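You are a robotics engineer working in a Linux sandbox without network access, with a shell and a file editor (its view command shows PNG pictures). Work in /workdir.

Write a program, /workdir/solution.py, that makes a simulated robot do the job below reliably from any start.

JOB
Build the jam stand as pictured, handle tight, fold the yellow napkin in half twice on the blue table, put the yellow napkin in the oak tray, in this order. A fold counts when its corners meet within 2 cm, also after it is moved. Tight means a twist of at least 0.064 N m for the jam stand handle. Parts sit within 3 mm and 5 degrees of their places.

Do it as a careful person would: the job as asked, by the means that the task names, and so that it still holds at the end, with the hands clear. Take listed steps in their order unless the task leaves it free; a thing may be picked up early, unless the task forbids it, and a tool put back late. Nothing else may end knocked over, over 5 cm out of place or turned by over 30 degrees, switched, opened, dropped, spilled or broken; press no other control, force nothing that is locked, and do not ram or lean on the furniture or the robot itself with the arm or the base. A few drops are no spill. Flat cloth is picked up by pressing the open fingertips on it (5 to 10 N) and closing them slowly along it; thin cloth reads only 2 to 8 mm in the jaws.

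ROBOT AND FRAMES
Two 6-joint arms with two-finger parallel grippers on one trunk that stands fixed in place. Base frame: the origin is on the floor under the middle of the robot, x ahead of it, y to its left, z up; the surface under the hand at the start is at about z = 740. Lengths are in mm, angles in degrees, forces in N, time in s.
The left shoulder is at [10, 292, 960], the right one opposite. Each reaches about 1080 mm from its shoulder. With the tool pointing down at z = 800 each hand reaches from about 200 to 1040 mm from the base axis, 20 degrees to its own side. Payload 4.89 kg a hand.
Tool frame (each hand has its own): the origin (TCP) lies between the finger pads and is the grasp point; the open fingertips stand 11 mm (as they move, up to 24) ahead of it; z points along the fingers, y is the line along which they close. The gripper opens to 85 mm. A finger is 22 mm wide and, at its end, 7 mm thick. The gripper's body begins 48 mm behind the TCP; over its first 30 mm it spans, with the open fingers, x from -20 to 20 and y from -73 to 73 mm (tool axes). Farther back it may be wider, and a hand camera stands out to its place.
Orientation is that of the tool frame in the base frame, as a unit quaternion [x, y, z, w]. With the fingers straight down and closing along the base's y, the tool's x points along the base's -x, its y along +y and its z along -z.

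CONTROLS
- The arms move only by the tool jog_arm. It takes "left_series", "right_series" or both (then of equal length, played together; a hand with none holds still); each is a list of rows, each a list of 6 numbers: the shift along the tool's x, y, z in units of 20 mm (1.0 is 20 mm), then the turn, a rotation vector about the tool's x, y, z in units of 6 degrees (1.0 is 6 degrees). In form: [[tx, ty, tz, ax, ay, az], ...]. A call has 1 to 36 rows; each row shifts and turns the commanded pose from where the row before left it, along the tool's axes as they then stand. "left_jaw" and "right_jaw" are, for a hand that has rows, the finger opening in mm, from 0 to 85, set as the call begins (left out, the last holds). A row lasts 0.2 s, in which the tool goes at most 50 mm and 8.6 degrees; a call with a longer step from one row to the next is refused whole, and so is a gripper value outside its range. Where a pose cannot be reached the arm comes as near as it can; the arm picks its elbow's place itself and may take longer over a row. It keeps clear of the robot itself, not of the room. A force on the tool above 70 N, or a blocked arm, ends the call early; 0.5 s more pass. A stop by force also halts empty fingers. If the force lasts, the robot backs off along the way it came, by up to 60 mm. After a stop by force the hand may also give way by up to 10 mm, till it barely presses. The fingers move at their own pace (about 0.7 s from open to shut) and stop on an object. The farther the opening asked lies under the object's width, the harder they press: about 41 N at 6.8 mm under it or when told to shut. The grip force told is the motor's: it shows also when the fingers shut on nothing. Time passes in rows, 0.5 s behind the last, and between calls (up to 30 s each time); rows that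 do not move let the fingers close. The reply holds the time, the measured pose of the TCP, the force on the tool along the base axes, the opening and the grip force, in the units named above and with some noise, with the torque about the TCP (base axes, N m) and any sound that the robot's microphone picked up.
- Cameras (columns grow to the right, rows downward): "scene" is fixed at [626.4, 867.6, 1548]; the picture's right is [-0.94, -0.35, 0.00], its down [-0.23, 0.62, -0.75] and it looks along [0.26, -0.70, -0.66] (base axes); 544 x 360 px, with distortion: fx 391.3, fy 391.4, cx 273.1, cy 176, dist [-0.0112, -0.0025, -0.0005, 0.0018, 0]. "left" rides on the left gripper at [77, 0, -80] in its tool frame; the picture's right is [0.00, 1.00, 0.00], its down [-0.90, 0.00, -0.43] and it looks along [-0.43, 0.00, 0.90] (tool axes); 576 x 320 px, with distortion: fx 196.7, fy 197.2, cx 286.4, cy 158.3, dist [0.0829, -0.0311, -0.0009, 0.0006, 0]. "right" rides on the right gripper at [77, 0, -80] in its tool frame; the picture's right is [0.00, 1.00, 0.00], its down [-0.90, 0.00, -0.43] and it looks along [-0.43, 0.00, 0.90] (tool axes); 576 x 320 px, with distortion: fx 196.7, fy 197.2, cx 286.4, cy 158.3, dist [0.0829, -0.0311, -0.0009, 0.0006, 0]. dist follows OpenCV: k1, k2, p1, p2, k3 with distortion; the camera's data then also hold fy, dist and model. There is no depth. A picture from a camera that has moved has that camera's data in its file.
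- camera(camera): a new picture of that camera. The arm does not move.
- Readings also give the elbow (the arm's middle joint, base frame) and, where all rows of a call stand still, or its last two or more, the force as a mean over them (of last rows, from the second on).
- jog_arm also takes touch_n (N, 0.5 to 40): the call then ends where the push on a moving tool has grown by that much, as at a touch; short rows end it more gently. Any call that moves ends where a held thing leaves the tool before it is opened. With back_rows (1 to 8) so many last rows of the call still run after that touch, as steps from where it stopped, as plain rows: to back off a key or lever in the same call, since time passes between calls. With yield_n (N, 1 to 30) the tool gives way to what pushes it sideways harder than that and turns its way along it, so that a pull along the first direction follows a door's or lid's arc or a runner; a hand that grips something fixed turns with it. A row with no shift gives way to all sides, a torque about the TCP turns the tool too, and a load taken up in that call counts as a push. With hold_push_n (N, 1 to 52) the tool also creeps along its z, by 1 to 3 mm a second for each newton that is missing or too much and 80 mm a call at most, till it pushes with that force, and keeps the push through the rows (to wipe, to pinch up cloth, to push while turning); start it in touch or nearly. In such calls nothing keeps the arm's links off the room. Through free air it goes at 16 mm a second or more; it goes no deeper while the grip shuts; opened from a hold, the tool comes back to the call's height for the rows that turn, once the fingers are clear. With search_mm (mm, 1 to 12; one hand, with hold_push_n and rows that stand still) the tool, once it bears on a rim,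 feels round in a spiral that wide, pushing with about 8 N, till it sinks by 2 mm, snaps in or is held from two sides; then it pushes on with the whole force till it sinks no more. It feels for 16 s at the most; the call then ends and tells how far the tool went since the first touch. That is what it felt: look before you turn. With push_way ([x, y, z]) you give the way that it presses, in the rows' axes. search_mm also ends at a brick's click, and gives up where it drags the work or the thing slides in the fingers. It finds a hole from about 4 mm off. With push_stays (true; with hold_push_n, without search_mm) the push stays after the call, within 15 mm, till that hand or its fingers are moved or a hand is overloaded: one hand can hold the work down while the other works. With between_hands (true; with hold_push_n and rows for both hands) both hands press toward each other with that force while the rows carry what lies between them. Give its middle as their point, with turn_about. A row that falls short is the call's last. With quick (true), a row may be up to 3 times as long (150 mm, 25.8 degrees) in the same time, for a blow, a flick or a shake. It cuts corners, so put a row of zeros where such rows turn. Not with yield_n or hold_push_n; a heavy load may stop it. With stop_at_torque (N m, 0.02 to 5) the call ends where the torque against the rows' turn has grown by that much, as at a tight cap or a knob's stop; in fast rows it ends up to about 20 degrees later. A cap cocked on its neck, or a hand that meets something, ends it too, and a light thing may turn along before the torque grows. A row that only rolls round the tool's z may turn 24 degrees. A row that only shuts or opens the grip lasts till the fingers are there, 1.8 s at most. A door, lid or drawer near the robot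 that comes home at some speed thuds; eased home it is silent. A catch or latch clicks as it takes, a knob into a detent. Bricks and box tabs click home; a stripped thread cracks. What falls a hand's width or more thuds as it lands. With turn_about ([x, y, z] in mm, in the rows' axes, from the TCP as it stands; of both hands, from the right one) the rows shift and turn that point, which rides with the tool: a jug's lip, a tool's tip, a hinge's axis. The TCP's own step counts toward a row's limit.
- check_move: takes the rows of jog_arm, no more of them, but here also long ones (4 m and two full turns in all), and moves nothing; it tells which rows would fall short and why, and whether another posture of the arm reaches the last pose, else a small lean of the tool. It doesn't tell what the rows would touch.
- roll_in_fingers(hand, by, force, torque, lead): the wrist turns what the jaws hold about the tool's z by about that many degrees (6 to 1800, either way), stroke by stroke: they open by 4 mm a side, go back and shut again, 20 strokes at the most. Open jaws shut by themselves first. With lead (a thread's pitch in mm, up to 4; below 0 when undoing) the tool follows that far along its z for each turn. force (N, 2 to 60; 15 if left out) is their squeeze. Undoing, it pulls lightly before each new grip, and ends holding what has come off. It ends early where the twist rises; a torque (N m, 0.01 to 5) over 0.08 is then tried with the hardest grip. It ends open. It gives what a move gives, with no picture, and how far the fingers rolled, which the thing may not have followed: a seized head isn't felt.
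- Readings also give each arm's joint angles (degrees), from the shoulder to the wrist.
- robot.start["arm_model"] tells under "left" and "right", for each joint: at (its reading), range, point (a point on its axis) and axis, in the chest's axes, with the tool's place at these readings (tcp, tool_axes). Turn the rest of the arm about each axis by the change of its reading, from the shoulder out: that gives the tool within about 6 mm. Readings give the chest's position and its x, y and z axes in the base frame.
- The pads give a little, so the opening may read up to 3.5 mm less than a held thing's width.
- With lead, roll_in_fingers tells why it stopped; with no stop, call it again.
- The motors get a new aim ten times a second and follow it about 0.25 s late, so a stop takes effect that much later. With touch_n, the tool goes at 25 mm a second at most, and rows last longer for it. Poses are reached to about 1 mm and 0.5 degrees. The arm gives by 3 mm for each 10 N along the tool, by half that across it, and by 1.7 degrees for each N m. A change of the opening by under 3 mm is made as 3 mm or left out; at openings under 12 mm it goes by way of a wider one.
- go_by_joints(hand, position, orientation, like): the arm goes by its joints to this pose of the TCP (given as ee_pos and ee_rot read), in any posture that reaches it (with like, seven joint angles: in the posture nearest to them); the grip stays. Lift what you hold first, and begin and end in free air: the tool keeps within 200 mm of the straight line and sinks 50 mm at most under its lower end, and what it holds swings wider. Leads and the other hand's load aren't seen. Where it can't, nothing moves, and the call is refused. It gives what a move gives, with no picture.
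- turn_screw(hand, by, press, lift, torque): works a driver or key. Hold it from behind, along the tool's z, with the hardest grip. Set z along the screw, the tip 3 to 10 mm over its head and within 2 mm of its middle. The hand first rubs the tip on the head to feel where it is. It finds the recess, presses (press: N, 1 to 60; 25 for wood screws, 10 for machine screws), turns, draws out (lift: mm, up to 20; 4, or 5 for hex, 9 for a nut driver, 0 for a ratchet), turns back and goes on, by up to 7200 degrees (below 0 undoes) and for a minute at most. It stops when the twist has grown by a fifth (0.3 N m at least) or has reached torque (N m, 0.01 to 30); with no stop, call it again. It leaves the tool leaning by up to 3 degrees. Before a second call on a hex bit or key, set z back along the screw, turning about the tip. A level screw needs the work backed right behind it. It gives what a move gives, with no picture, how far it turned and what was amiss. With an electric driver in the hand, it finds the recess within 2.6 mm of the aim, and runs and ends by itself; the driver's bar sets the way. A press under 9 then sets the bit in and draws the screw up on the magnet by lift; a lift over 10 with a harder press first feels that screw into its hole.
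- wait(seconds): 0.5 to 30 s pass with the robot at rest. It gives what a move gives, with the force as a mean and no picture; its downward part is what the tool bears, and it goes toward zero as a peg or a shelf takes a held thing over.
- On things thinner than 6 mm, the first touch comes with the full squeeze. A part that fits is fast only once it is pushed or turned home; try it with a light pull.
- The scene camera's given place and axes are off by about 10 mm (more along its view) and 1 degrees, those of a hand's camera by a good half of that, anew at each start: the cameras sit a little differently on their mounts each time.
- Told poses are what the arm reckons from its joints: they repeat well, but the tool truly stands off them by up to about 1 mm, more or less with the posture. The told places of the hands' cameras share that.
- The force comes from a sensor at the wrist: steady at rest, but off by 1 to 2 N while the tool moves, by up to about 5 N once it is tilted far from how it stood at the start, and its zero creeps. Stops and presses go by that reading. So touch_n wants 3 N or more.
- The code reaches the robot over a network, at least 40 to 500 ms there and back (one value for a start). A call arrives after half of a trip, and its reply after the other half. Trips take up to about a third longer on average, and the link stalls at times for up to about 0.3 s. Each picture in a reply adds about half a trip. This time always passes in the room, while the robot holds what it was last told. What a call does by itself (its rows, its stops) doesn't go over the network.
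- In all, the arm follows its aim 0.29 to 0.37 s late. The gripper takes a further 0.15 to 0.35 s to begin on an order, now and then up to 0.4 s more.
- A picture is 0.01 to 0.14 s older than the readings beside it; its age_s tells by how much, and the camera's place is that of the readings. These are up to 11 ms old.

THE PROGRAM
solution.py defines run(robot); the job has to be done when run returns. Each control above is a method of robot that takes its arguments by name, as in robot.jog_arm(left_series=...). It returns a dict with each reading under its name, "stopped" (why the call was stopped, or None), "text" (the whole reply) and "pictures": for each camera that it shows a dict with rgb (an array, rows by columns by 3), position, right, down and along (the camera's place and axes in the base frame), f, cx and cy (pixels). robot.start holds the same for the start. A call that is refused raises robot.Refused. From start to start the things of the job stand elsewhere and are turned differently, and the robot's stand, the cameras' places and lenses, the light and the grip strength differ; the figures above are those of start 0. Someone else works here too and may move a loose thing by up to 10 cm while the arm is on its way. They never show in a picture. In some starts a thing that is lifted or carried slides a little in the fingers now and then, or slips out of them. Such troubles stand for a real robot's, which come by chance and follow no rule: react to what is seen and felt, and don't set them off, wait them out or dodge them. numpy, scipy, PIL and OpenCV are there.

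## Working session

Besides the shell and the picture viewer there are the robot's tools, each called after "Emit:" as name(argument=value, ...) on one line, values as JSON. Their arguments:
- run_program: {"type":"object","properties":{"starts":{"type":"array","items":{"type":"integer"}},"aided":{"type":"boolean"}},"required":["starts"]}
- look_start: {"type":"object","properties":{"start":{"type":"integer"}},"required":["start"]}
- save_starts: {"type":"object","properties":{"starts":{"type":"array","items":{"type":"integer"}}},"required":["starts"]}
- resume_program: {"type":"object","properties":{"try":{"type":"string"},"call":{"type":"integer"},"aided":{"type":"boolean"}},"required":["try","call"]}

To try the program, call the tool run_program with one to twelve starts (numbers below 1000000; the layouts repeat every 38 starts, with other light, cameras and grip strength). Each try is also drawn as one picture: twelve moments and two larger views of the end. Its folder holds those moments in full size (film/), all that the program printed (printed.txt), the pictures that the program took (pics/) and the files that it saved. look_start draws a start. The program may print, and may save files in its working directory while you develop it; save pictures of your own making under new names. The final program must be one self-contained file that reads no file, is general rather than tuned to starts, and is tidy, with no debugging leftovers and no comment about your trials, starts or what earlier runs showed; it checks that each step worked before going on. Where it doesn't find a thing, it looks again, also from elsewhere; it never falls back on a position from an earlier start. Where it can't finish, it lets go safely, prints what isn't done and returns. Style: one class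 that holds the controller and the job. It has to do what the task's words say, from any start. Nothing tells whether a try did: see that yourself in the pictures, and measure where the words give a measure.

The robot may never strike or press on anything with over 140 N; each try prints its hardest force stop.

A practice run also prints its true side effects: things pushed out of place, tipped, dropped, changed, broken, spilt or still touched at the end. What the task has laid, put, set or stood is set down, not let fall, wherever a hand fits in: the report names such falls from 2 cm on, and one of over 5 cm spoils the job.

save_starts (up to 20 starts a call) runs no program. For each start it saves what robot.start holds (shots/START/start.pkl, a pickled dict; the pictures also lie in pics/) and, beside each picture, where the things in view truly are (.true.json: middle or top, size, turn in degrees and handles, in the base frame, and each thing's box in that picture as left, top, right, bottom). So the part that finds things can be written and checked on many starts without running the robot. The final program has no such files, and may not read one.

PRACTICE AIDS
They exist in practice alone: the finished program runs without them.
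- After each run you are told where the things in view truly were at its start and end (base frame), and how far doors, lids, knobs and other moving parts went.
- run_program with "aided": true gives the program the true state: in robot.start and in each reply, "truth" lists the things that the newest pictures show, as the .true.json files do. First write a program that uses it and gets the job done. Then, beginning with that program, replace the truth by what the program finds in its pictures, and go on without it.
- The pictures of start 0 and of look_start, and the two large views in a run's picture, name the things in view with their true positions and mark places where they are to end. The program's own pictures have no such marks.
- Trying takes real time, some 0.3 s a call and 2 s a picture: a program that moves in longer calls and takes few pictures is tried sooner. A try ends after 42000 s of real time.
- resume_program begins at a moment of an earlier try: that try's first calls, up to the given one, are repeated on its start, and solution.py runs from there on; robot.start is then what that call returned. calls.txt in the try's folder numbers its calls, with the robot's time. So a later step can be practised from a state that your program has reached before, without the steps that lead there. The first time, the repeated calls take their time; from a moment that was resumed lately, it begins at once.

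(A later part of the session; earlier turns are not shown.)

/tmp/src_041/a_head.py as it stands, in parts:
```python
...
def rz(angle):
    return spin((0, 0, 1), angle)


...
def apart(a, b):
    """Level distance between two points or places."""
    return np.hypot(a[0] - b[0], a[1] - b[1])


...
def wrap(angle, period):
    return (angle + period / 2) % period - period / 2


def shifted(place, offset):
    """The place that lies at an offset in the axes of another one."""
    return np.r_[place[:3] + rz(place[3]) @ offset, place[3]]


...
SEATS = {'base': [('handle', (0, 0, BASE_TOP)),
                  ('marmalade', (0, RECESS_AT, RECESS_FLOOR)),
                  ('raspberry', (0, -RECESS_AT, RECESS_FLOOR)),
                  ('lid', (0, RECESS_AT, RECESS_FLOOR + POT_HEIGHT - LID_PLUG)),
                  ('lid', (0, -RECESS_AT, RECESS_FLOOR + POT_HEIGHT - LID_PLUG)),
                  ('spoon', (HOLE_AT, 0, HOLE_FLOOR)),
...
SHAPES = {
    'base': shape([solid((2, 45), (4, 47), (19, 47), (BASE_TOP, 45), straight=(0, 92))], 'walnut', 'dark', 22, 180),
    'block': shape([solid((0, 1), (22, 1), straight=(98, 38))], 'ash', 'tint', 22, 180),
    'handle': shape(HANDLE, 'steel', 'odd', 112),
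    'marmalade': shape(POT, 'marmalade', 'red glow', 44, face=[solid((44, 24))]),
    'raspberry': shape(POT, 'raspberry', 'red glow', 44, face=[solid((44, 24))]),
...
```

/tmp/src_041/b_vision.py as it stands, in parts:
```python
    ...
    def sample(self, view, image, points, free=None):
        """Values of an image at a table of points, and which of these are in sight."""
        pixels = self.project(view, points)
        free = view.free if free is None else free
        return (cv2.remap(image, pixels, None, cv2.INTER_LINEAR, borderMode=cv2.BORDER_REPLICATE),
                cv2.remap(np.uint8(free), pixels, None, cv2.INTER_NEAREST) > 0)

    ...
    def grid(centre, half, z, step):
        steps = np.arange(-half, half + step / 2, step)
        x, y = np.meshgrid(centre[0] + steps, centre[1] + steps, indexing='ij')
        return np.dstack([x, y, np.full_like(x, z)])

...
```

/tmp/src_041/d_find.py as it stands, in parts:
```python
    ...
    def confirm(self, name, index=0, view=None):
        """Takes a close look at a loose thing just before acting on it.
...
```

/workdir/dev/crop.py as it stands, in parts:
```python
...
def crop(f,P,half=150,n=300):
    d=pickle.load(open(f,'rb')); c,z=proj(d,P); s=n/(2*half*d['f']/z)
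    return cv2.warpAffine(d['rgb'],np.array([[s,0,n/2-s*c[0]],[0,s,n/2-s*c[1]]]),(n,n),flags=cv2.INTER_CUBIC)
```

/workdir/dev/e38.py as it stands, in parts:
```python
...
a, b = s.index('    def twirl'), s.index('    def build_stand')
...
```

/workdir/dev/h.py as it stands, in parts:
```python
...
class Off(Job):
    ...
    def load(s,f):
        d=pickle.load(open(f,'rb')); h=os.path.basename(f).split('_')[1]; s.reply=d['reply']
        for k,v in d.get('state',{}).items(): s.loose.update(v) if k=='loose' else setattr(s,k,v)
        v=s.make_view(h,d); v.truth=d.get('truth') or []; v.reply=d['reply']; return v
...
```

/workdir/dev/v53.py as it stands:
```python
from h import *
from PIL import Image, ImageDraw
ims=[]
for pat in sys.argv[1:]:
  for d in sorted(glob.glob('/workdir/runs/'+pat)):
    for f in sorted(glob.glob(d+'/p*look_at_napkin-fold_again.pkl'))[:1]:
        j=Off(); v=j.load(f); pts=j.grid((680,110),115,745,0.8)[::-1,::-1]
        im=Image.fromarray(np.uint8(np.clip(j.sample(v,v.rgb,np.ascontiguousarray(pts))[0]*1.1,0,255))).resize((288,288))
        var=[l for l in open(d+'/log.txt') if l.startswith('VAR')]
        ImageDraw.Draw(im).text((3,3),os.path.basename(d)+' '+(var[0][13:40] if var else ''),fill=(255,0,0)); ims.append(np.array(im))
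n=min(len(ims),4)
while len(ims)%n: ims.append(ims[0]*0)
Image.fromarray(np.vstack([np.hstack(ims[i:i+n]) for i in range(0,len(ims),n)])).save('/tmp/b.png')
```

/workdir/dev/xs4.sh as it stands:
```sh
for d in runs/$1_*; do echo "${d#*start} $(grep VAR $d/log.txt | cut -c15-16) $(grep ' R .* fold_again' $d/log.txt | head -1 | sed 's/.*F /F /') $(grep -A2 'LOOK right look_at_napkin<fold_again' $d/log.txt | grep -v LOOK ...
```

Emit:
run_program(starts=[3029,3005,3009,2024,2005,3011,3024,3027,3028,3031,3033,3035], aided=true)

```text
start 3029: the program ran to its end; ended at 144 s after 74 calls; force stops 0; side effects: none; picture: runs/047_start3029/film.png
truly, at the start (base frame, mm): jam stand base middle [664.0, -319.0, 755.0], turned -91.0 degrees; marmalade pot middle [786.0, -247.0, 770.0], turned -85.0 degrees; jam pot lid middle [885.0, -192.0, 754.0], turned -109.0 degrees; raspberry jam pot middle [789.0, -335.0, 770.0], turned -77.0 degrees; jam pot lid middle [880.0, -304.0, 754.0], turned -95.0 degrees; jam spoon middle [826.0, -436.0, 804.0], turned -98.0 degrees; jam spoon middle [878.0, -443.0, 804.0], turned -98.0 degrees; jam stand handle middle [979.0, -317.0, 751.0], turned -148.0 degrees; yellow napkin middle [835.0, 25.0, 741.0], its own corners [[637.0, 177.0, 741.0], [679.0, -172.0, 741.0], [1034.0, -129.0, 741.0], [991.0, 221.0, 741.0]], 99% lying open; blue table top [960.0, 20.0, 740.0], turned -90.0 degrees; napkin tray top [932.0, 404.0, 745.0], turned -89.0 degrees; oak tray middle [932.0, 404.0, 757.0], turned -89.0 degrees; spoon block middle [852.0, -440.0, 751.0], turned -98.0 degrees
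truly, at the end (base frame, mm): jam stand base middle [664.0, -319.0, 755.0], turned -91.0 degrees; marmalade pot middle [786.0, -247.0, 770.0], turned -85.0 degrees; jam pot lid middle [885.0, -192.0, 754.0], turned -109.0 degrees; raspberry jam pot middle [789.0, -335.0, 770.0], turned -77.0 degrees; jam pot lid middle [880.0, -304.0, 754.0], turned -95.0 degrees; jam spoon middle [826.0, -436.0, 804.0], turned -98.0 degrees; jam spoon middle [878.0, -443.0, 804.0], turned -98.0 degrees; jam stand handle middle [979.0, -317.0, 751.0], turned -148.0 degrees; yellow napkin middle [947.0, 402.0, 748.0], its own corners [[1018.0, 495.0, 747.0], [1020.0, 486.0, 748.0], [1018.0, 491.0, 756.0], [1020.0, 497.0, 746.0]], 26% lying open; blue table top [960.0, 20.0, 740.0], turned -90.0 degrees; napkin tray top [932.0, 404.0, 745.0], turned -89.0 degrees; spoon block middle [852.0, -440.0, 751.0], turned -98.0 degrees
The jam stand is built, and the napkin lies folded in the tray.

start 3005: the program ran to its end; ended at 164 s after 74 calls; force stops 0; side effects: none; picture: runs/047_start3005/film.png
truly, at the start (base frame, mm): jam stand base middle [684.0, -273.0, 755.0], turned -89.0 degrees; marmalade pot middle [793.0, -251.0, 770.0], turned -86.0 degrees; jam pot lid middle [913.0, -189.0, 754.0], turned -73.0 degrees; raspberry jam pot middle [804.0, -328.0, 770.0], turned -84.0 degrees; jam pot lid middle [835.0, -411.0, 754.0], turned -102.0 degrees; jam spoon middle [703.0, -433.0, 804.0], turned -91.0 degrees; jam spoon middle [755.0, -433.0, 804.0], turned -91.0 degrees; jam stand handle middle [1019.0, -276.0, 751.0], turned 164.0 degrees; yellow napkin middle [835.0, 25.0, 741.0], its own corners [[637.0, 177.0, 741.0], [679.0, -172.0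, 741.0], [1034.0, -129.0, 741.0], [991.0, 221.0, 741.0]], 99% lying open; blue table top [960.0, 20.0, 740.0], turned -90.0 degrees; napkin tray top [939.0, 374.0, 745.0], turned -91.0 degrees; spoon block middle [729.0, -433.0, 751.0], turned -91.0 degrees; oak tray middle [939.0, 374.0, 757.0], turned -91.0 degrees
truly, at the end (base frame, mm): jam stand base middle [684.0, -273.0, 755.0], turned -89.0 degrees; marmalade pot middle [793.0, -251.0, 770.0], turned -86.0 degrees; jam pot lid middle [913.0, -189.0, 754.0], turned -73.0 degrees; raspberry jam pot middle [804.0, -328.0, 770.0], turned -84.0 degrees; jam pot lid middle [835.0, -411.0, 754.0], turned -102.0 degrees; jam spoon middle [703.0, -433.0, 804.0], turned -91.0 degrees; jam spoon middle [755.0, -433.0, 804.0], turned -91.0 degrees; jam stand handle middle [1019.0, -276.0, 751.0], turned 164.0 degrees; yellow napkin middle [950.0, 374.0, 749.0], its own corners [[1032.0, 462.0, 747.0], [1027.0, 457.0, 749.0], [1027.0, 457.0, 752.0], [1034.0, 463.0, 746.0]], 25% lying open; blue table top [960.0, 20.0, 740.0], turned -90.0 degrees; napkin tray top [939.0, 374.0, 745.0], turned -91.0 degrees; spoon block middle [729.0, -433.0, 751.0], turned -91.0 degrees
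The jam stand is built, and the napkin lies folded in the tray.

start 3009: the program ran to its end; ended at 147 s after 74 calls; force stops 0; side effects: none; picture: runs/047_start3009/film.png
truly, at the start (base frame, mm): jam stand base middle [695.0, -276.0, 755.0], turned -92.0 degrees; marmalade pot middle [866.0, -183.0, 770.0], turned -91.0 degrees; jam pot lid middle [887.0, -259.0, 754.0], turned -92.0 degrees; raspberry jam pot middle [802.0, -283.0, 770.0], turned -86.0 degrees; jam pot lid middle [903.0, -359.0, 754.0], turned -64.0 degrees; jam spoon middle [720.0, -414.0, 804.0], turned -99.0 degrees; jam spoon middle [771.0, -422.0, 804.0], turned -99.0 degrees; jam stand handle middle [1006.0, -234.0, 751.0], turned 177.0 degrees; yellow napkin middle [835.0, 25.0, 741.0], its own corners [[637.0, 177.0, 741.0], [679.0, -172.0, 741.0], [1034.0, -129.0, 741.0], [991.0, 221.0, 741.0]], 99% lying open; blue table top [960.0, 20.0, 740.0], turned -90.0 degrees; napkin tray top [881.0, 395.0, 745.0], turned -89.0 degrees; spoon block middle [745.0, -418.0, 751.0], turned -99.0 degrees
truly, at the end (base frame, mm): jam stand base middle [695.0, -276.0, 755.0], turned -92.0 degrees; marmalade pot middle [866.0, -183.0, 770.0], turned -91.0 degrees; jam pot lid middle [887.0, -259.0, 754.0], turned -92.0 degrees; raspberry jam pot middle [802.0, -283.0, 770.0], turned -86.0 degrees; jam pot lid middle [903.0, -359.0, 754.0], turned -64.0 degrees; jam spoon middle [720.0, -414.0, 804.0], turned -99.0 degrees; jam spoon middle [771.0, -422.0, 804.0], turned -99.0 degrees; jam stand handle middle [1006.0, -234.0, 751.0], turned 177.0 degrees; yellow napkin middle [878.0, 395.0, 748.0], its own corners [[966.0, 478.0, 747.0], [965.0, 475.0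, 748.0], [963.0, 478.0, 748.0], [966.0, 479.0, 746.0]], 25% lying open; blue table top [960.0, 20.0, 740.0], turned -90.0 degrees; napkin tray top [881.0, 395.0, 745.0], turned -89.0 degrees; spoon block middle [745.0, -418.0, 751.0], turned -99.0 degrees; oak tray middle [881.0, 395.0, 757.0], turned -89.0 degrees
The jam stand is built, and the napkin lies folded in the tray.

start 2024: the program ran to its end; ended at 168 s after 76 calls; force stops 0; side effects: none; picture: runs/047_start2024/film.png
truly, at the start (base frame, mm): jam stand base middle [682.0, -292.0, 755.0], turned -88.0 degrees; marmalade pot middle [782.0, -214.0, 770.0], turned -79.0 degrees; jam pot lid middle [950.0, -184.0, 754.0], turned -116.0 degrees; raspberry jam pot middle [799.0, -340.0, 770.0], turned -79.0 degrees; jam pot lid middle [893.0, -285.0, 754.0], turned -55.0 degrees; jam spoon middle [725.0, -443.0, 804.0], turned -94.0 degrees; jam spoon middle [777.0, -446.0, 804.0], turned -94.0 degrees; jam stand handle middle [980.0, -304.0, 751.0], turned 172.0 degrees; yellow napkin middle [835.0, 25.0, 741.0], its own corners [[637.0, 177.0, 741.0], [679.0, -172.0, 741.0], [1034.0, -129.0, 741.0], [991.0, 221.0, 741.0]], 99% lying open; blue table top [960.0, 20.0, 740.0], turned -90.0 degrees; napkin tray top [856.0, 398.0, 745.0], turned -106.0 degrees; spoon block middle [751.0, -445.0, 751.0], turned -94.0 degrees
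truly, at the end (base frame, mm): jam stand base middle [682.0, -292.0, 755.0], turned -88.0 degrees; marmalade pot middle [782.0, -214.0, 770.0], turned -79.0 degrees; jam pot lid middle [950.0, -184.0, 754.0], turned -116.0 degrees; raspberry jam pot middle [799.0, -340.0, 770.0], turned -79.0 degrees; jam pot lid middle [893.0, -285.0, 754.0], turned -55.0 degrees; jam spoon middle [725.0, -443.0, 804.0], turned -94.0 degrees; jam spoon middle [777.0, -446.0, 804.0], turned -94.0 degrees; jam stand handle middle [980.0, -304.0, 751.0], turned 172.0 degrees; yellow napkin middle [849.0, 403.0, 747.0], its own corners [[961.0, 458.0, 746.0], [952.0, 454.0, 748.0], [952.0, 454.0, 749.0], [960.0, 459.0, 746.0]], 26% lying open; blue table top [960.0, 20.0, 740.0], turned -90.0 degrees; napkin tray top [856.0, 398.0, 745.0], turned -106.0 degrees; spoon block middle [751.0, -445.0, 751.0], turned -94.0 degrees; oak tray middle [856.0, 398.0, 757.0], turned -106.0 degrees
The jam stand is built, and the napkin lies folded in the tray.

start 2005: the program ran to its end; ended at 173 s after 74 calls; force stops 0; side effects: none; picture: runs/047_start2005/film.png
truly, at the start (base frame, mm): jam stand base middle [681.0, -335.0, 755.0], turned -99.0 degrees; marmalade pot middle [822.0, -193.0, 770.0], turned -104.0 degrees; jam pot lid middle [901.0, -289.0, 754.0], turned -106.0 degrees; raspberry jam pot middle [806.0, -305.0, 770.0], turned -93.0 degrees; jam pot lid middle [938.0, -411.0, 754.0], turned -113.0 degrees; jam spoon middle [788.0, -445.0, 804.0], turned -75.0 degrees; jam spoon middle [839.0, -432.0, 804.0], turned -75.0 degrees; jam stand handle middle [1039.0, -230.0, 751.0], turned 161.0 degrees; yellow napkin middle [835.0, 25.0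, 741.0], its own corners [[637.0, 177.0, 741.0], [679.0, -172.0, 741.0], [1034.0, -129.0, 741.0], [991.0, 221.0, 741.0]], 99% lying open; blue table top [960.0, 20.0, 740.0], turned -90.0 degrees; napkin tray top [879.0, 435.0, 745.0], turned -81.0 degrees; spoon block middle [814.0, -439.0, 751.0], turned -75.0 degrees
truly, at the end (base frame, mm): jam stand base middle [681.0, -335.0, 755.0], turned -99.0 degrees; marmalade pot middle [822.0, -193.0, 770.0], turned -104.0 degrees; jam pot lid middle [901.0, -289.0, 754.0], turned -106.0 degrees; raspberry jam pot middle [806.0, -305.0, 770.0], turned -93.0 degrees; jam pot lid middle [938.0, -411.0, 754.0], turned -113.0 degrees; jam spoon middle [788.0, -445.0, 804.0], turned -75.0 degrees; jam spoon middle [839.0, -432.0, 804.0], turned -75.0 degrees; jam stand handle middle [1039.0, -230.0, 751.0], turned 161.0 degrees; yellow napkin middle [871.0, 441.0, 747.0], its own corners [[950.0, 533.0, 746.0], [950.0, 524.0, 748.0], [947.0, 530.0, 748.0], [950.0, 534.0, 746.0]], 25% lying open; blue table top [960.0, 20.0, 740.0], turned -90.0 degrees; napkin tray top [879.0, 435.0, 745.0], turned -81.0 degrees; spoon block middle [814.0, -439.0, 751.0], turned -75.0 degrees; oak tray middle [879.0, 435.0, 757.0], turned -81.0 degrees
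The jam stand is built, and the napkin lies folded in the tray.

start 3011: the program ran to its end; ended at 162 s after 76 calls; force stops 0; side effects: none; picture: runs/047_start3011/film.png
truly, at the start (base frame, mm): jam stand base middle [688.0, -317.0, 755.0], turned -90.0 degrees; marmalade pot middle [800.0, -236.0, 770.0], turned -76.0 degrees; jam pot lid middle [909.0, -254.0, 754.0], turned -107.0 degrees; raspberry jam pot middle [785.0, -315.0, 770.0], turned -88.0 degrees; jam pot lid middle [960.0, -398.0, 754.0], turned -76.0 degrees; jam spoon middle [840.0, -456.0, 804.0], turned -66.0 degrees; jam spoon middle [887.0, -434.0, 804.0], turned -66.0 degrees; jam stand handle middle [999.0, -230.0, 751.0], turned 164.0 degrees; yellow napkin middle [835.0, 25.0, 741.0], its own corners [[637.0, 177.0, 741.0], [679.0, -172.0, 741.0], [1034.0, -129.0, 741.0], [991.0, 221.0, 741.0]], 99% lying open; blue table top [960.0, 20.0, 740.0], turned -90.0 degrees; napkin tray top [879.0, 431.0, 745.0], turned -68.0 degrees; spoon block middle [863.0, -445.0, 751.0], turned -66.0 degrees
truly, at the end (base frame, mm): jam stand base middle [688.0, -317.0, 755.0], turned -90.0 degrees; marmalade pot middle [800.0, -236.0, 770.0], turned -76.0 degrees; jam pot lid middle [909.0, -254.0, 754.0], turned -107.0 degrees; raspberry jam pot middle [785.0, -315.0, 770.0], turned -88.0 degrees; jam pot lid middle [960.0, -398.0, 754.0], turned -76.0 degrees; jam spoon middle [840.0, -456.0, 804.0], turned -66.0 degrees; jam spoon middle [887.0, -434.0, 804.0], turned -66.0 degrees; jam stand handle middle [999.0, -230.0, 751.0], turned 164.0 degrees; yellow napkin middle [867.0, 443.0, 748.0], its own corners [[926.0, 548.0, 746.0], [937.0, 535.0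, 747.0], [934.0, 539.0, 748.0], [927.0, 547.0, 746.0]], 26% lying open; blue table top [960.0, 20.0, 740.0], turned -90.0 degrees; napkin tray top [879.0, 431.0, 745.0], turned -68.0 degrees; spoon block middle [863.0, -445.0, 751.0], turned -66.0 degrees; oak tray middle [879.0, 431.0, 757.0], turned -68.0 degrees
The jam stand is built, and the napkin lies folded in the tray.

start 3024: the program ran to its end; ended at 151 s after 74 calls; force stops 0; side effects: none; picture: runs/047_start3024/film.png
truly, at the start (base frame, mm): jam stand base middle [673.0, -327.0, 755.0], turned -88.0 degrees; marmalade pot middle [841.0, -190.0, 770.0], turned -82.0 degrees; jam pot lid middle [922.0, -282.0, 754.0], turned -94.0 degrees; raspberry jam pot middle [784.0, -272.0, 770.0], turned -84.0 degrees; jam pot lid middle [929.0, -372.0, 754.0], turned -78.0 degrees; jam spoon middle [861.0, -450.0, 804.0], turned -113.0 degrees; jam spoon middle [909.0, -471.0, 804.0], turned -113.0 degrees; jam stand handle middle [1013.0, -258.0, 751.0], turned -157.0 degrees; yellow napkin middle [835.0, 25.0, 741.0], its own corners [[637.0, 177.0, 741.0], [679.0, -172.0, 741.0], [1034.0, -129.0, 741.0], [991.0, 221.0, 741.0]], 99% lying open; blue table top [960.0, 20.0, 740.0], turned -90.0 degrees; napkin tray top [877.0, 423.0, 745.0], turned -83.0 degrees
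truly, at the end (base frame, mm): jam stand base middle [673.0, -327.0, 755.0], turned -88.0 degrees; marmalade pot middle [841.0, -190.0, 770.0], turned -82.0 degrees; jam pot lid middle [922.0, -282.0, 754.0], turned -94.0 degrees; raspberry jam pot middle [784.0, -272.0, 770.0], turned -84.0 degrees; jam pot lid middle [929.0, -372.0, 754.0], turned -78.0 degrees; jam spoon middle [861.0, -450.0, 804.0], turned -113.0 degrees; jam spoon middle [909.0, -471.0, 804.0], turned -113.0 degrees; jam stand handle middle [1013.0, -258.0, 751.0], turned -157.0 degrees; yellow napkin middle [869.0, 427.0, 747.0], its own corners [[951.0, 518.0, 746.0], [946.0, 516.0, 748.0], [944.0, 518.0, 748.0], [951.0, 519.0, 746.0]], 26% lying open; blue table top [960.0, 20.0, 740.0], turned -90.0 degrees; napkin tray top [877.0, 423.0, 745.0], turned -83.0 degrees; oak tray middle [877.0, 423.0, 757.0], turned -83.0 degrees; spoon block middle [885.0, -461.0, 751.0], turned -113.0 degrees
The jam stand is built, and the napkin lies folded in the tray.

start 3027: the program ran to its end; ended at 146 s after 74 calls; force stops 0; side effects: none; picture: runs/047_start3027/film.png
truly, at the start (base frame, mm): jam stand base middle [688.0, -285.0, 755.0], turned -86.0 degrees; marmalade pot middle [848.0, -191.0, 770.0], turned -78.0 degrees; jam pot lid middle [950.0, -192.0, 754.0], turned -118.0 degrees; raspberry jam pot middle [785.0, -313.0, 770.0], turned -89.0 degrees; jam pot lid middle [953.0, -389.0, 754.0], turned -76.0 degrees; jam spoon middle [760.0, -450.0, 804.0], turned -67.0 degrees; jam spoon middle [808.0, -430.0, 804.0], turned -67.0 degrees; jam stand handle middle [1042.0, -276.0, 751.0], turned 175.0 degrees; yellow napkin middle [835.0, 25.0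, 741.0], its own corners [[637.0, 177.0, 741.0], [679.0, -172.0, 741.0], [1034.0, -129.0, 741.0], [991.0, 221.0, 741.0]], 99% lying open; blue table top [960.0, 20.0, 740.0], turned -90.0 degrees; napkin tray top [910.0, 413.0, 745.0], turned -83.0 degrees; spoon block middle [784.0, -440.0, 751.0], turned -67.0 degrees
truly, at the end (base frame, mm): jam stand base middle [688.0, -285.0, 755.0], turned -86.0 degrees; marmalade pot middle [848.0, -191.0, 770.0], turned -78.0 degrees; jam pot lid middle [950.0, -192.0, 754.0], turned -118.0 degrees; raspberry jam pot middle [785.0, -313.0, 770.0], turned -89.0 degrees; jam pot lid middle [953.0, -389.0, 754.0], turned -76.0 degrees; jam spoon middle [760.0, -450.0, 804.0], turned -67.0 degrees; jam spoon middle [808.0, -430.0, 804.0], turned -67.0 degrees; jam stand handle middle [1042.0, -276.0, 751.0], turned 175.0 degrees; yellow napkin middle [908.0, 411.0, 748.0], its own corners [[988.0, 504.0, 747.0], [984.0, 502.0, 748.0], [981.0, 504.0, 749.0], [987.0, 504.0, 746.0]], 26% lying open; blue table top [960.0, 20.0, 740.0], turned -90.0 degrees; napkin tray top [910.0, 413.0, 745.0], turned -83.0 degrees; spoon block middle [784.0, -440.0, 751.0], turned -67.0 degrees; oak tray middle [910.0, 413.0, 757.0], turned -83.0 degrees
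The jam stand is built, and the napkin lies folded in the tray.

start 3028: the program ran to its end; ended at 160 s after 74 calls; force stops 0; side effects: none; picture: runs/047_start3028/film.png
truly, at the start (base frame, mm): jam stand base middle [701.0, -286.0, 755.0], turned -88.0 degrees; marmalade pot middle [842.0, -196.0, 770.0], turned -85.0 degrees; jam pot lid middle [914.0, -285.0, 754.0], turned -86.0 degrees; raspberry jam pot middle [798.0, -344.0, 770.0], turned -88.0 degrees; jam pot lid middle [899.0, -364.0, 754.0], turned -90.0 degrees; jam spoon middle [783.0, -450.0, 804.0], turned -83.0 degrees; jam spoon middle [835.0, -444.0, 804.0], turned -83.0 degrees; jam stand handle middle [986.0, -272.0, 751.0], turned -167.0 degrees; yellow napkin middle [835.0, 25.0, 741.0], its own corners [[637.0, 177.0, 741.0], [679.0, -172.0, 741.0], [1034.0, -129.0, 741.0], [991.0, 221.0, 741.0]], 99% lying open; blue table top [960.0, 20.0, 740.0], turned -90.0 degrees; napkin tray top [919.0, 419.0, 745.0], turned -107.0 degrees; spoon block middle [809.0, -447.0, 751.0], turned -83.0 degrees
truly, at the end (base frame, mm): jam stand base middle [701.0, -286.0, 755.0], turned -88.0 degrees; marmalade pot middle [842.0, -196.0, 770.0], turned -85.0 degrees; jam pot lid middle [914.0, -285.0, 754.0], turned -86.0 degrees; raspberry jam pot middle [798.0, -344.0, 770.0], turned -88.0 degrees; jam pot lid middle [899.0, -364.0, 754.0], turned -90.0 degrees; jam spoon middle [783.0, -450.0, 804.0], turned -83.0 degrees; jam spoon middle [835.0, -444.0, 804.0], turned -83.0 degrees; jam stand handle middle [986.0, -272.0, 751.0], turned -167.0 degrees; yellow napkin middle [919.0, 421.0, 748.0], its own corners [[1019.0, 487.0, 747.0], [1019.0, 478.0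, 748.0], [1019.0, 481.0, 749.0], [1020.0, 487.0, 746.0]], 26% lying open; blue table top [960.0, 20.0, 740.0], turned -90.0 degrees; napkin tray top [919.0, 419.0, 745.0], turned -107.0 degrees; spoon block middle [809.0, -447.0, 751.0], turned -83.0 degrees
The jam stand is built, and the napkin lies folded in the tray.

start 3031: the program ran to its end; ended at 165 s after 76 calls; force stops 0; side effects: none; picture: runs/047_start3031/film.png
truly, at the start (base frame, mm): jam stand base middle [681.0, -335.0, 755.0], turned -99.0 degrees; marmalade pot middle [822.0, -193.0, 770.0], turned -104.0 degrees; jam pot lid middle [901.0, -289.0, 754.0], turned -106.0 degrees; raspberry jam pot middle [806.0, -305.0, 770.0], turned -93.0 degrees; jam pot lid middle [938.0, -411.0, 754.0], turned -113.0 degrees; jam spoon middle [788.0, -445.0, 804.0], turned -75.0 degrees; jam spoon middle [839.0, -432.0, 804.0], turned -75.0 degrees; jam stand handle middle [1039.0, -230.0, 751.0], turned 161.0 degrees; yellow napkin middle [835.0, 25.0, 741.0], its own corners [[637.0, 177.0, 741.0], [679.0, -172.0, 741.0], [1034.0, -129.0, 741.0], [991.0, 221.0, 741.0]], 99% lying open; blue table top [960.0, 20.0, 740.0], turned -90.0 degrees; napkin tray top [879.0, 435.0, 745.0], turned -81.0 degrees; spoon block middle [814.0, -439.0, 751.0], turned -75.0 degrees
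truly, at the end (base frame, mm): jam stand base middle [681.0, -335.0, 755.0], turned -99.0 degrees; marmalade pot middle [822.0, -193.0, 770.0], turned -104.0 degrees; jam pot lid middle [901.0, -289.0, 754.0], turned -106.0 degrees; raspberry jam pot middle [806.0, -305.0, 770.0], turned -93.0 degrees; jam pot lid middle [938.0, -411.0, 754.0], turned -113.0 degrees; jam spoon middle [788.0, -445.0, 804.0], turned -75.0 degrees; jam spoon middle [839.0, -432.0, 804.0], turned -75.0 degrees; jam stand handle middle [1039.0, -230.0, 751.0], turned 161.0 degrees; yellow napkin middle [875.0, 438.0, 747.0], its own corners [[952.0, 532.0, 747.0], [949.0, 530.0, 748.0], [948.0, 532.0, 748.0], [952.0, 532.0, 746.0]], 26% lying open; blue table top [960.0, 20.0, 740.0], turned -90.0 degrees; napkin tray top [879.0, 435.0, 745.0], turned -81.0 degrees; spoon block middle [814.0, -439.0, 751.0], turned -75.0 degrees; oak tray middle [879.0, 435.0, 757.0], turned -81.0 degrees
The jam stand is built, and the napkin lies folded in the tray.

start 3033: the program ran to its end; ended at 142 s after 76 calls; force stops 0; side effects: none; picture: runs/047_start3033/film.png
truly, at the start (base frame, mm): jam stand base middle [682.0, -317.0, 755.0], turned -95.0 degrees; marmalade pot middle [799.0, -213.0, 770.0], turned -93.0 degrees; jam pot lid middle [893.0, -269.0, 754.0], turned -84.0 degrees; raspberry jam pot middle [785.0, -324.0, 770.0], turned -101.0 degrees; jam pot lid middle [961.0, -383.0, 754.0], turned -111.0 degrees; jam spoon middle [866.0, -470.0, 804.0], turned -82.0 degrees; jam spoon middle [918.0, -463.0, 804.0], turned -82.0 degrees; jam stand handle middle [1032.0, -249.0, 751.0], turned 152.0 degrees; yellow napkin middle [835.0, 25.0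, 741.0], its own corners [[637.0, 177.0, 741.0], [679.0, -172.0, 741.0], [1034.0, -129.0, 741.0], [991.0, 221.0, 741.0]], 99% lying open; blue table top [960.0, 20.0, 740.0], turned -90.0 degrees; napkin tray top [880.0, 383.0, 745.0], turned -83.0 degrees; oak tray middle [880.0, 383.0, 757.0], turned -83.0 degrees
truly, at the end (base frame, mm): jam stand base middle [682.0, -317.0, 755.0], turned -95.0 degrees; marmalade pot middle [799.0, -213.0, 770.0], turned -93.0 degrees; jam pot lid middle [893.0, -269.0, 754.0], turned -84.0 degrees; raspberry jam pot middle [785.0, -324.0, 770.0], turned -101.0 degrees; jam pot lid middle [961.0, -383.0, 754.0], turned -111.0 degrees; jam spoon middle [866.0, -470.0, 804.0], turned -82.0 degrees; jam spoon middle [918.0, -463.0, 804.0], turned -82.0 degrees; jam stand handle middle [1032.0, -249.0, 751.0], turned 152.0 degrees; yellow napkin middle [870.0, 390.0, 747.0], its own corners [[954.0, 479.0, 747.0], [953.0, 470.0, 748.0], [953.0, 475.0, 749.0], [955.0, 479.0, 746.0]], 26% lying open; blue table top [960.0, 20.0, 740.0], turned -90.0 degrees; napkin tray top [880.0, 383.0, 745.0], turned -83.0 degrees; oak tray middle [880.0, 383.0, 757.0], turned -83.0 degrees; spoon block middle [892.0, -466.0, 751.0], turned -82.0 degrees
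The jam stand is built, and the napkin lies folded in the tray.

start 3035: the program ran to its end; ended at 147 s after 76 calls; force stops 0; side effects: none; picture: runs/047_start3035/film.png
truly, at the start (base frame, mm): jam stand base middle [683.0, -275.0, 755.0], turned -88.0 degrees; marmalade pot middle [807.0, -204.0, 770.0], turned -94.0 degrees; jam pot lid middle [954.0, -267.0, 754.0], turned -53.0 degrees; raspberry jam pot middle [794.0, -284.0, 770.0], turned -83.0 degrees; jam pot lid middle [928.0, -368.0, 754.0], turned -88.0 degrees; jam spoon middle [817.0, -450.0, 804.0], turned -104.0 degrees; jam spoon middle [868.0, -463.0, 804.0], turned -104.0 degrees; jam stand handle middle [1044.0, -214.0, 751.0], turned -159.0 degrees; yellow napkin middle [835.0, 25.0, 741.0], its own corners [[637.0, 177.0, 741.0], [679.0, -172.0, 741.0], [1034.0, -129.0, 741.0], [991.0, 221.0, 741.0]], 99% lying open; blue table top [960.0, 20.0, 740.0], turned -90.0 degrees; napkin tray top [913.0, 417.0, 745.0], turned -91.0 degrees; spoon block middle [843.0, -456.0, 751.0], turned -104.0 degrees
truly, at the end (base frame, mm): jam stand base middle [683.0, -275.0, 755.0], turned -88.0 degrees; marmalade pot middle [807.0, -204.0, 770.0], turned -94.0 degrees; jam pot lid middle [954.0, -267.0, 754.0], turned -53.0 degrees; raspberry jam pot middle [794.0, -284.0, 770.0], turned -83.0 degrees; jam pot lid middle [928.0, -368.0, 754.0], turned -88.0 degrees; jam spoon middle [817.0, -450.0, 804.0], turned -104.0 degrees; jam spoon middle [868.0, -463.0, 804.0], turned -104.0 degrees; jam stand handle middle [1044.0, -214.0, 751.0], turned -159.0 degrees; yellow napkin middle [905.0, 418.0, 747.0], its own corners [[995.0, 503.0, 747.0], [993.0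, 490.0, 748.0], [992.0, 493.0, 750.0], [996.0, 504.0, 746.0]], 26% lying open; blue table top [960.0, 20.0, 740.0], turned -90.0 degrees; napkin tray top [913.0, 417.0, 745.0], turned -91.0 degrees; spoon block middle [843.0, -456.0, 751.0], turned -104.0 degrees; oak tray middle [913.0, 417.0, 757.0], turned -91.0 degrees
The jam stand is built, and the napkin lies folded in the tray.
```

```bash
cd /workdir; bash dev/xs4.sh 047; cd dev; python v53.py '047_*'
```

```text
2005 b1 F [-3.2, -0.5, 1.1] w 2.0 36.0   spread10AD3BC10[[588,213,740],[593,209,742],[583,208,741],[587,210,739]]759.0 [681.5,119.3,742.],-2.1,[164.5,177.4],,'fill0.986'  -> spread 10 A
3011 b1 F [-2.6, -1.0, 0.9] w 2.4 24.9   spread13AD3BC11[[584,208,739],[593,213,742],[582,210,741],[584,205,738]]767.0 [682.9,125.6,742.],2.7,[167.7,172.3],,'fill0.955'  -> spread 17 A
3028 b1 F [-2.9, 0.1, 2.3] w 2.1 41.3   spread12AD3BC12[[587,212,740],[593,215,742],[581,212,741],[586,209,739]]761.0 [684.2,128.4,742.],1.5,[169.9,174.7],,'fill0.962'  -> spread 9 AD
3029 b1 F [-2.5, -0.2, 1.4] w 2.1 33.2   spread11AD2BC11[[587,209,741],[595,213,743],[584,212,743],[587,207,740]]764.0 [686.1,126.3,742.],1.6,[172.8,174.6],,'fill0.962'  -> spread 12 A
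3033 b1 F [-2.4, -0.7, 1.7] w 2.0 31.6   spread8AD2BC8[[586,208,739],[592,207,742],[584,205,742],[586,206,738]]757.0 [682.2,118.5,742.],-0.0,[161.1,177.7],,'fill0.999'  -> spread 9 AD
3035 b1 F [-2.0, -0.4, 2.1] w 2.0 37.5   spread10AD2BC6[[586,212,739],[594,206,742],[588,205,742],[586,210,738]]757.0 [683.8,120.7,742.],-0.0,[161.1,179.2],,'fill0.992'  -> spread 14 A
2024 b2 F [-0.1, -1.1, 1.4] w 2.0 44.7   spread8AD2BC4[[586,212,738],[588,205,740],[585,207,741],[586,210,737]]756.0 [682.9,123.,742.],-0.0,[161.1,177.7],,'fill0.996'  -> spread 10 A
3005 b2 F [-1.4, -0.1, 1.6] w 2.1 43.6   spread6AD2BC3[[586,210,738],[587,204,740],[584,205,741],[586,208,737]]757.0 [681.8,119.,742.],-0.0,[159.6,176.2],,'fill1.002'  -> spread 11 A
3009 b2 F [-2.4, -1.2, 1.4] w 2.1 41.0   spread6AD3BC6[[586,206,738],[587,205,741],[581,203,740],[586,203,737]]764.0 [683.6,116.,742.],0.7,[164.1,176.5],,'fill0.986'  -> spread 5 AD
3024 b2 F [-1.7, -1.9, 2.4] w 2.0 40.3   spread8AD2BC4[[586,210,737],[586,204,739],[583,204,741],[586,208,736]]757.0 [681.2,118.2,742.],-0.6,[161.1,177.4],,'fill0.995'  -> spread 7 AD
3027 b2 F [-0.5, 0.0, 1.4] w 2.1 32.6   spread5AD2BC4[[586,211,737],[586,209,740],[583,207,739],[586,209,736]]759.0 [681.1,118.5,742.],-1.1,[160.9,177.4],,'fill0.991'  -> spread 7 AD
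3031 b2 F [-2.0, -0.9, 2.5] w 1.9 35.7   spread6AD2BC4[[587,212,738],[586,208,739],[583,208,741],[586,210,737]]757.0 [681.4,119.5,742.],-0.7,[162.5,176.7],,'fill0.941'  -> spread 4 AD
```

View /tmp/b.png

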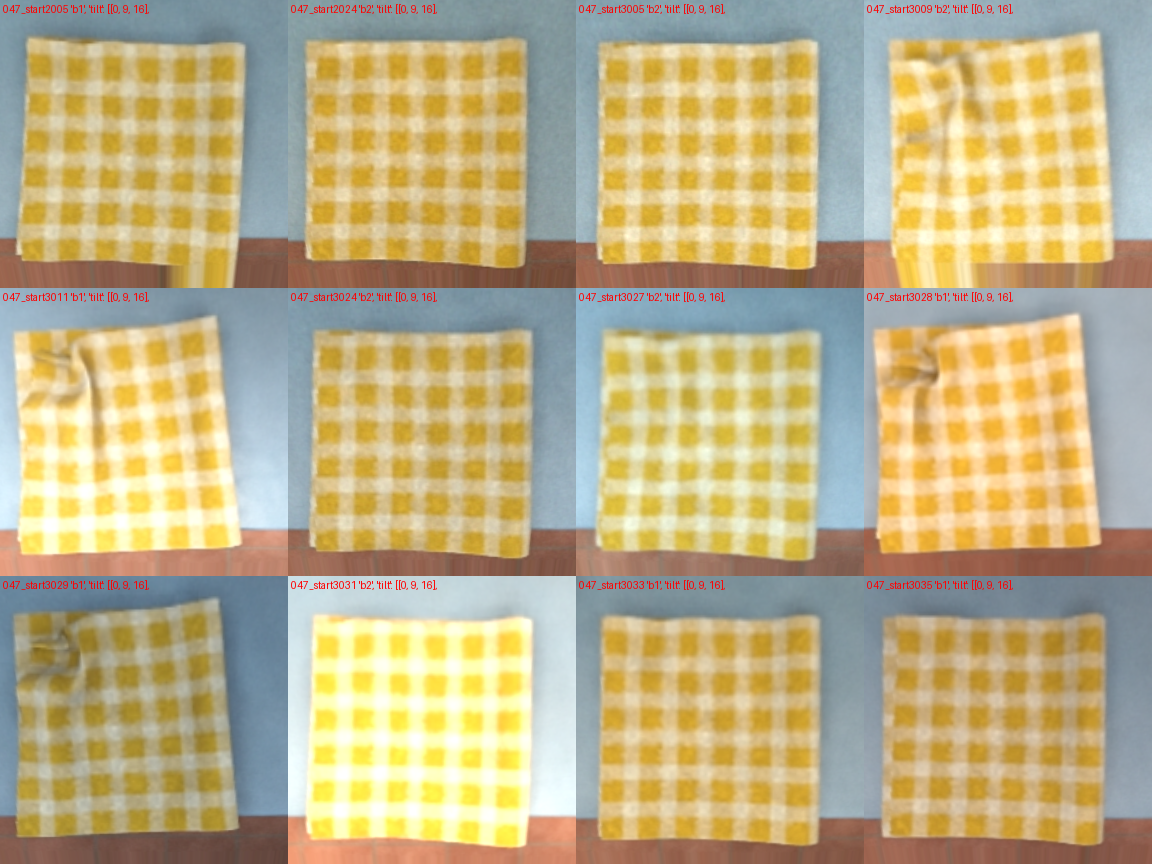

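```bash
cd /workdir
python - <<'E'
import glob,numpy as np
from PIL import Image, ImageDraw
rows=[]
for group in (['3011','3028','3029','3009'],['3033','3035','2024','3024']):
    for cam,box in (('left',(170,40,370,220)),('right',(190,110,390,290))):
        row=[]
        for s in group:
            im=Image.open('runs/047_start%s/s_01_%s.png'%(s,cam)).crop(box).resize((400,360),Image.BICUBIC).point(lambda v:min(255,int(255*(v/255)**0.7))); ImageDraw.Draw(im).text((3,3),s,fill=(255,0,0)); row.append(np.array(im))
        rows.append(np.hstack(row))
Image.fromarray(np.vstack(rows)).save('/tmp/a.png')
E
```

```text
(no output)
```

View /tmp/a.png

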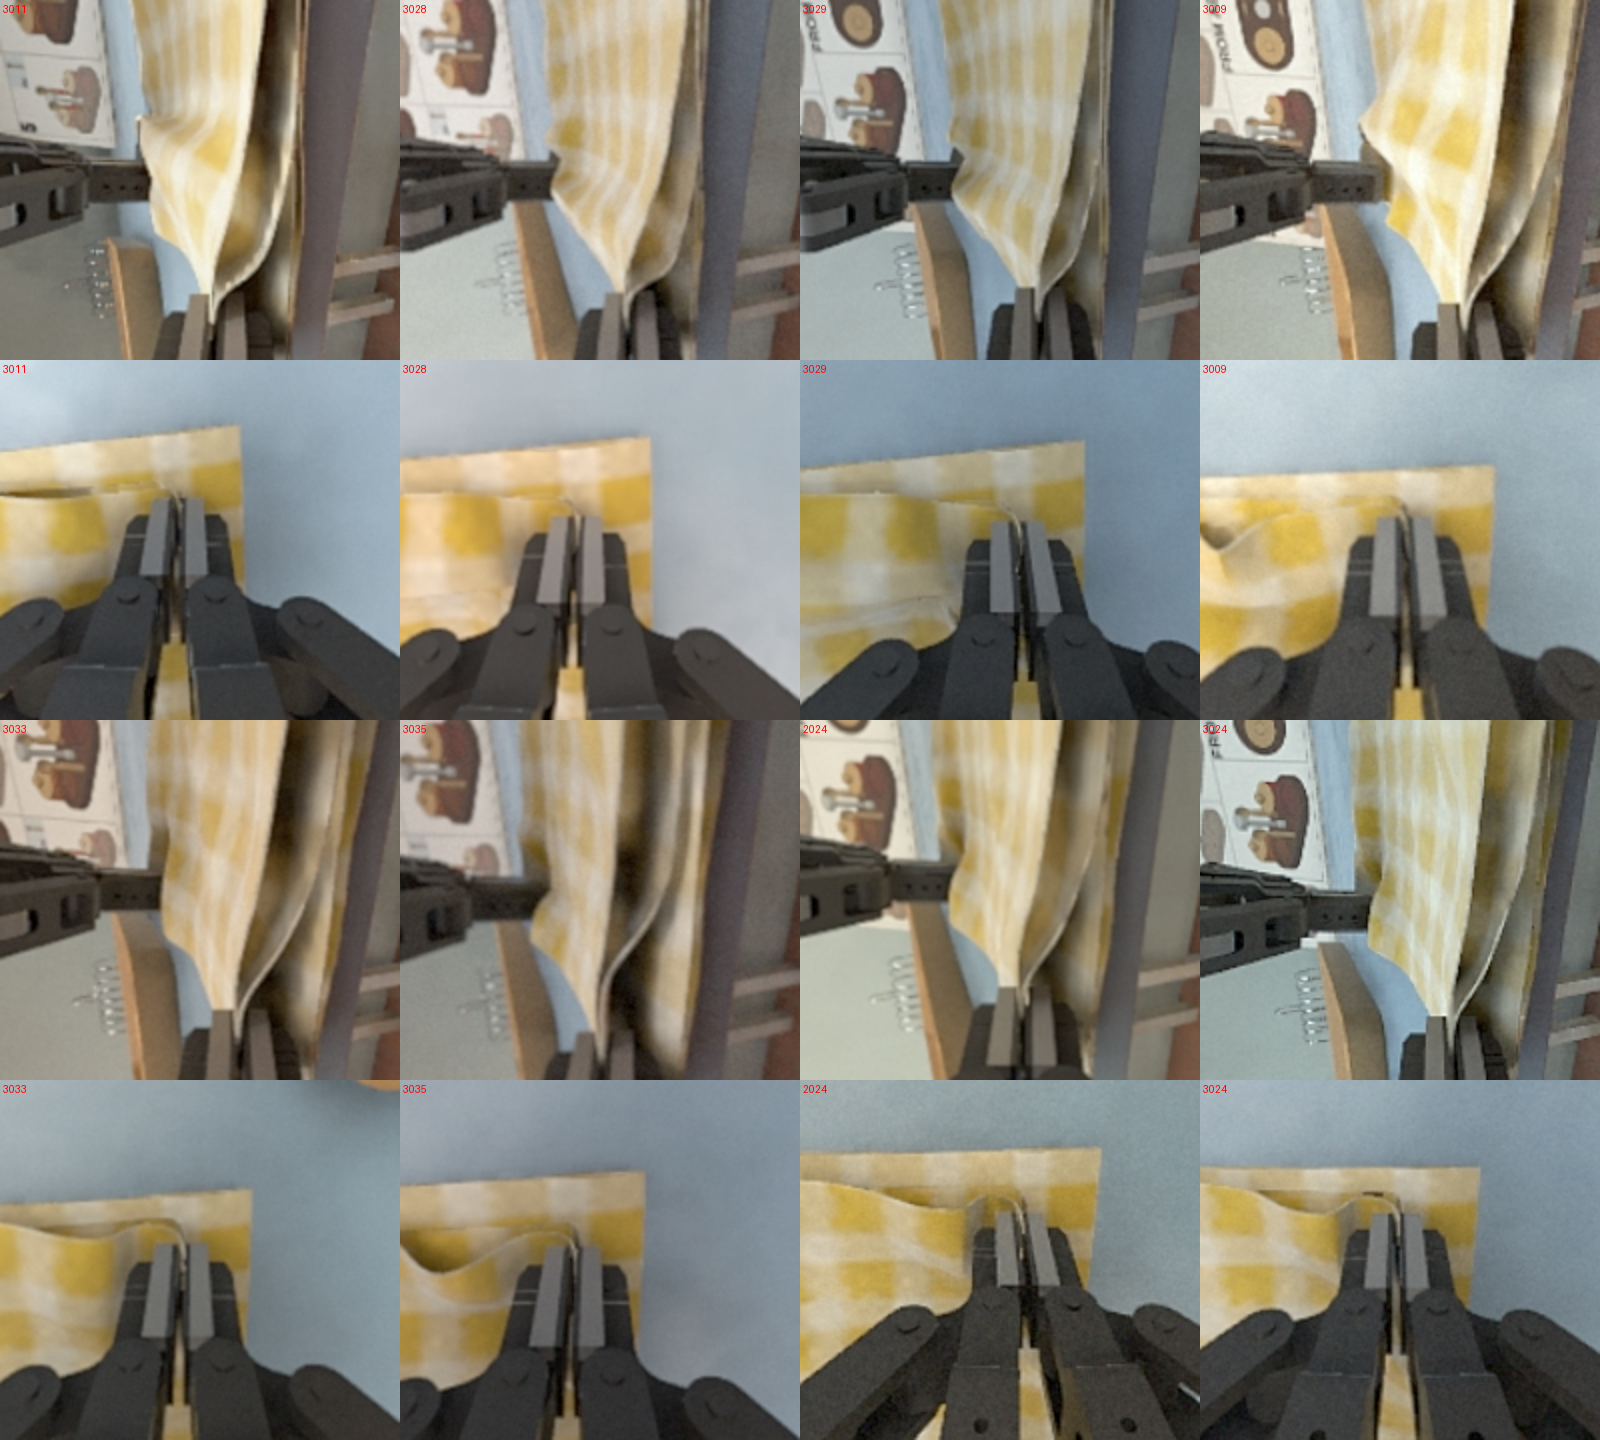

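```bash
cd /workdir/dev; cat ed.py; cat > v55.py <<'E'
from h import *
import re
def sweep(j,view,due,contrast,mode):
    points = j.grid(due, 30, due[2] + SHAPES['spoon'].level, 0.25)
    image = cv2.GaussianBlur(j.sample(view, view.contrasts[contrast], points)[0], (0, 0), 2)
    near = np.linalg.norm(points[..., :2] - due[:2], axis=2) < 14
    peak, found = np.unravel_index((cv2.GaussianBlur(image, (0, 0), 8) * near).argmax(), image.shape), []
    low=np.percentile(image, 75) if mode==0 else np.median(image[near])
    for level in np.linspace(low, image[peak], 30):
        labels = cv2.connectedComponents(np.uint8(image >= level))[1]
        patch = points[labels == labels[peak]][:, :2]
        if len(patch)<5: continue
        across, along = (patch @ np.linalg.eigh(np.cov(patch.T, bias=True))[1]).T
        ends = along.min(), along.max()
        if 21 < np.ptp(along) < 28 and np.ptp(across) < 16:
            a, b = (patch[abs(along - end) < 6].mean(0) for end in ends)
            yaw = due[3] + wrap(np.degrees(np.arctan2(a[0] - b[0], b[1] - a[1])) - due[3], 180)
            bulge = patch.mean(0) - np.mean([patch[abs(along - end) < 3].mean(0) for end in ends], 0)
            found.append(np.r_[(a + b) / 2, due[2], yaw + 180 * (bulge @ rz(yaw)[:2, 0] < -0.25)])
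    return (wrap(found[len(found)//2][3]-due[3],360),len(found)) if found else (np.nan,0)
def one(f):
    j=Off(); v=j.load(f); carrier='base' if 'straighten' in f else 'block'
    try: place=j.confirm(carrier,view=v)
    except j.Hitch: return None
    due=min((shifted(place,o) for n,o in SEATS[carrier] if n=='spoon'),key=lambda d:apart(d,v.eye))
    T=[t for t in v.truth if t['name']=='jam spoon' and apart(t['centre'],due)<10]
    return f.split('/')[-2]+'/'+f.split('/')[-1][:4],carrier,[sweep(j,v,due,'glow' if carrier=='base' else 'tint',m) for m in (0,1)],wrap(T[0]['yaw']+90-due[3],360) if T else np.nan
from multiprocessing import Pool
fs=sorted(f for r in ('033','034','037','038','039') for f in glob.glob('/workdir/runs/%s_*/p*_stance*.pkl'%r))
cv2.setNumThreads(1)
with Pool(6) as P: R=[r for r in P.map(one,fs) if r]
for c in ('base','block'):
    Q=[r for r in R if r[1]==c]; a=np.array([[r[2][0][0],r[2][1][0],r[3],r[2][0][1],r[2][1][1]] for r in Q])
    print(c,len(Q),'unclear old/new',np.isnan(a[:,0]).sum(),np.isnan(a[:,1]).sum(),'levels',np.percentile(a[:,3],[5,50]),np.percentile(a[:,4],[5,50]))
    for k in (0,1): e=wrap(a[:,k]-a[:,2],360); print('  err',np.nanpercentile(abs(e),[50,90,100]),(~np.isnan(e)).sum())
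    for r,x in zip(Q,a):
        if np.isnan(x[:2]).any() or abs(wrap(x[0]-x[1],360))>2: print('   ',r[0],x)
E
time python v55.py 2>&1 | tail -50
```

```text
def sub(f,a,b):
    import glob
    f=glob.glob('/workdir/src/'+f+'*')[0]
    s=open(f).read(); assert s.count(a)==1,(f,a,s.count(a)); open(f,'w').write(s.replace(a,b))
base 213 unclear old/new 5 5 levels [ 2. 15.] [ 3. 15.]
  err [  0.9    2.73 166.36] 115
  err [  0.88   2.56 165.11] 114
    034_start2020/p141 [  nan -2.61   nan  0.   12.  ]
    037_start2033/p085 [   nan    nan -71.94   0.     0.  ]
    037_start2033/p093 [   nan    nan -71.96   0.     0.  ]
    037_start2033/p103 [-26.85    nan -48.29   1.     0.  ]
    037_start2033/p113 [   nan    nan -72.07   0.     0.  ]
    037_start2033/p147 [   nan    nan -88.22   0.     0.  ]
block 111 unclear old/new 0 0 levels [ 8. 13.] [ 9.5 16. ]
  err [1.21 2.5  6.1 ] 24
  err [1.21 2.29 6.71] 24
    039_start3011/p137 [5.06 1.18  nan 6.   6.  ]
real	0m24.897s
user	0m41.115s
sys	0m3.990s
```

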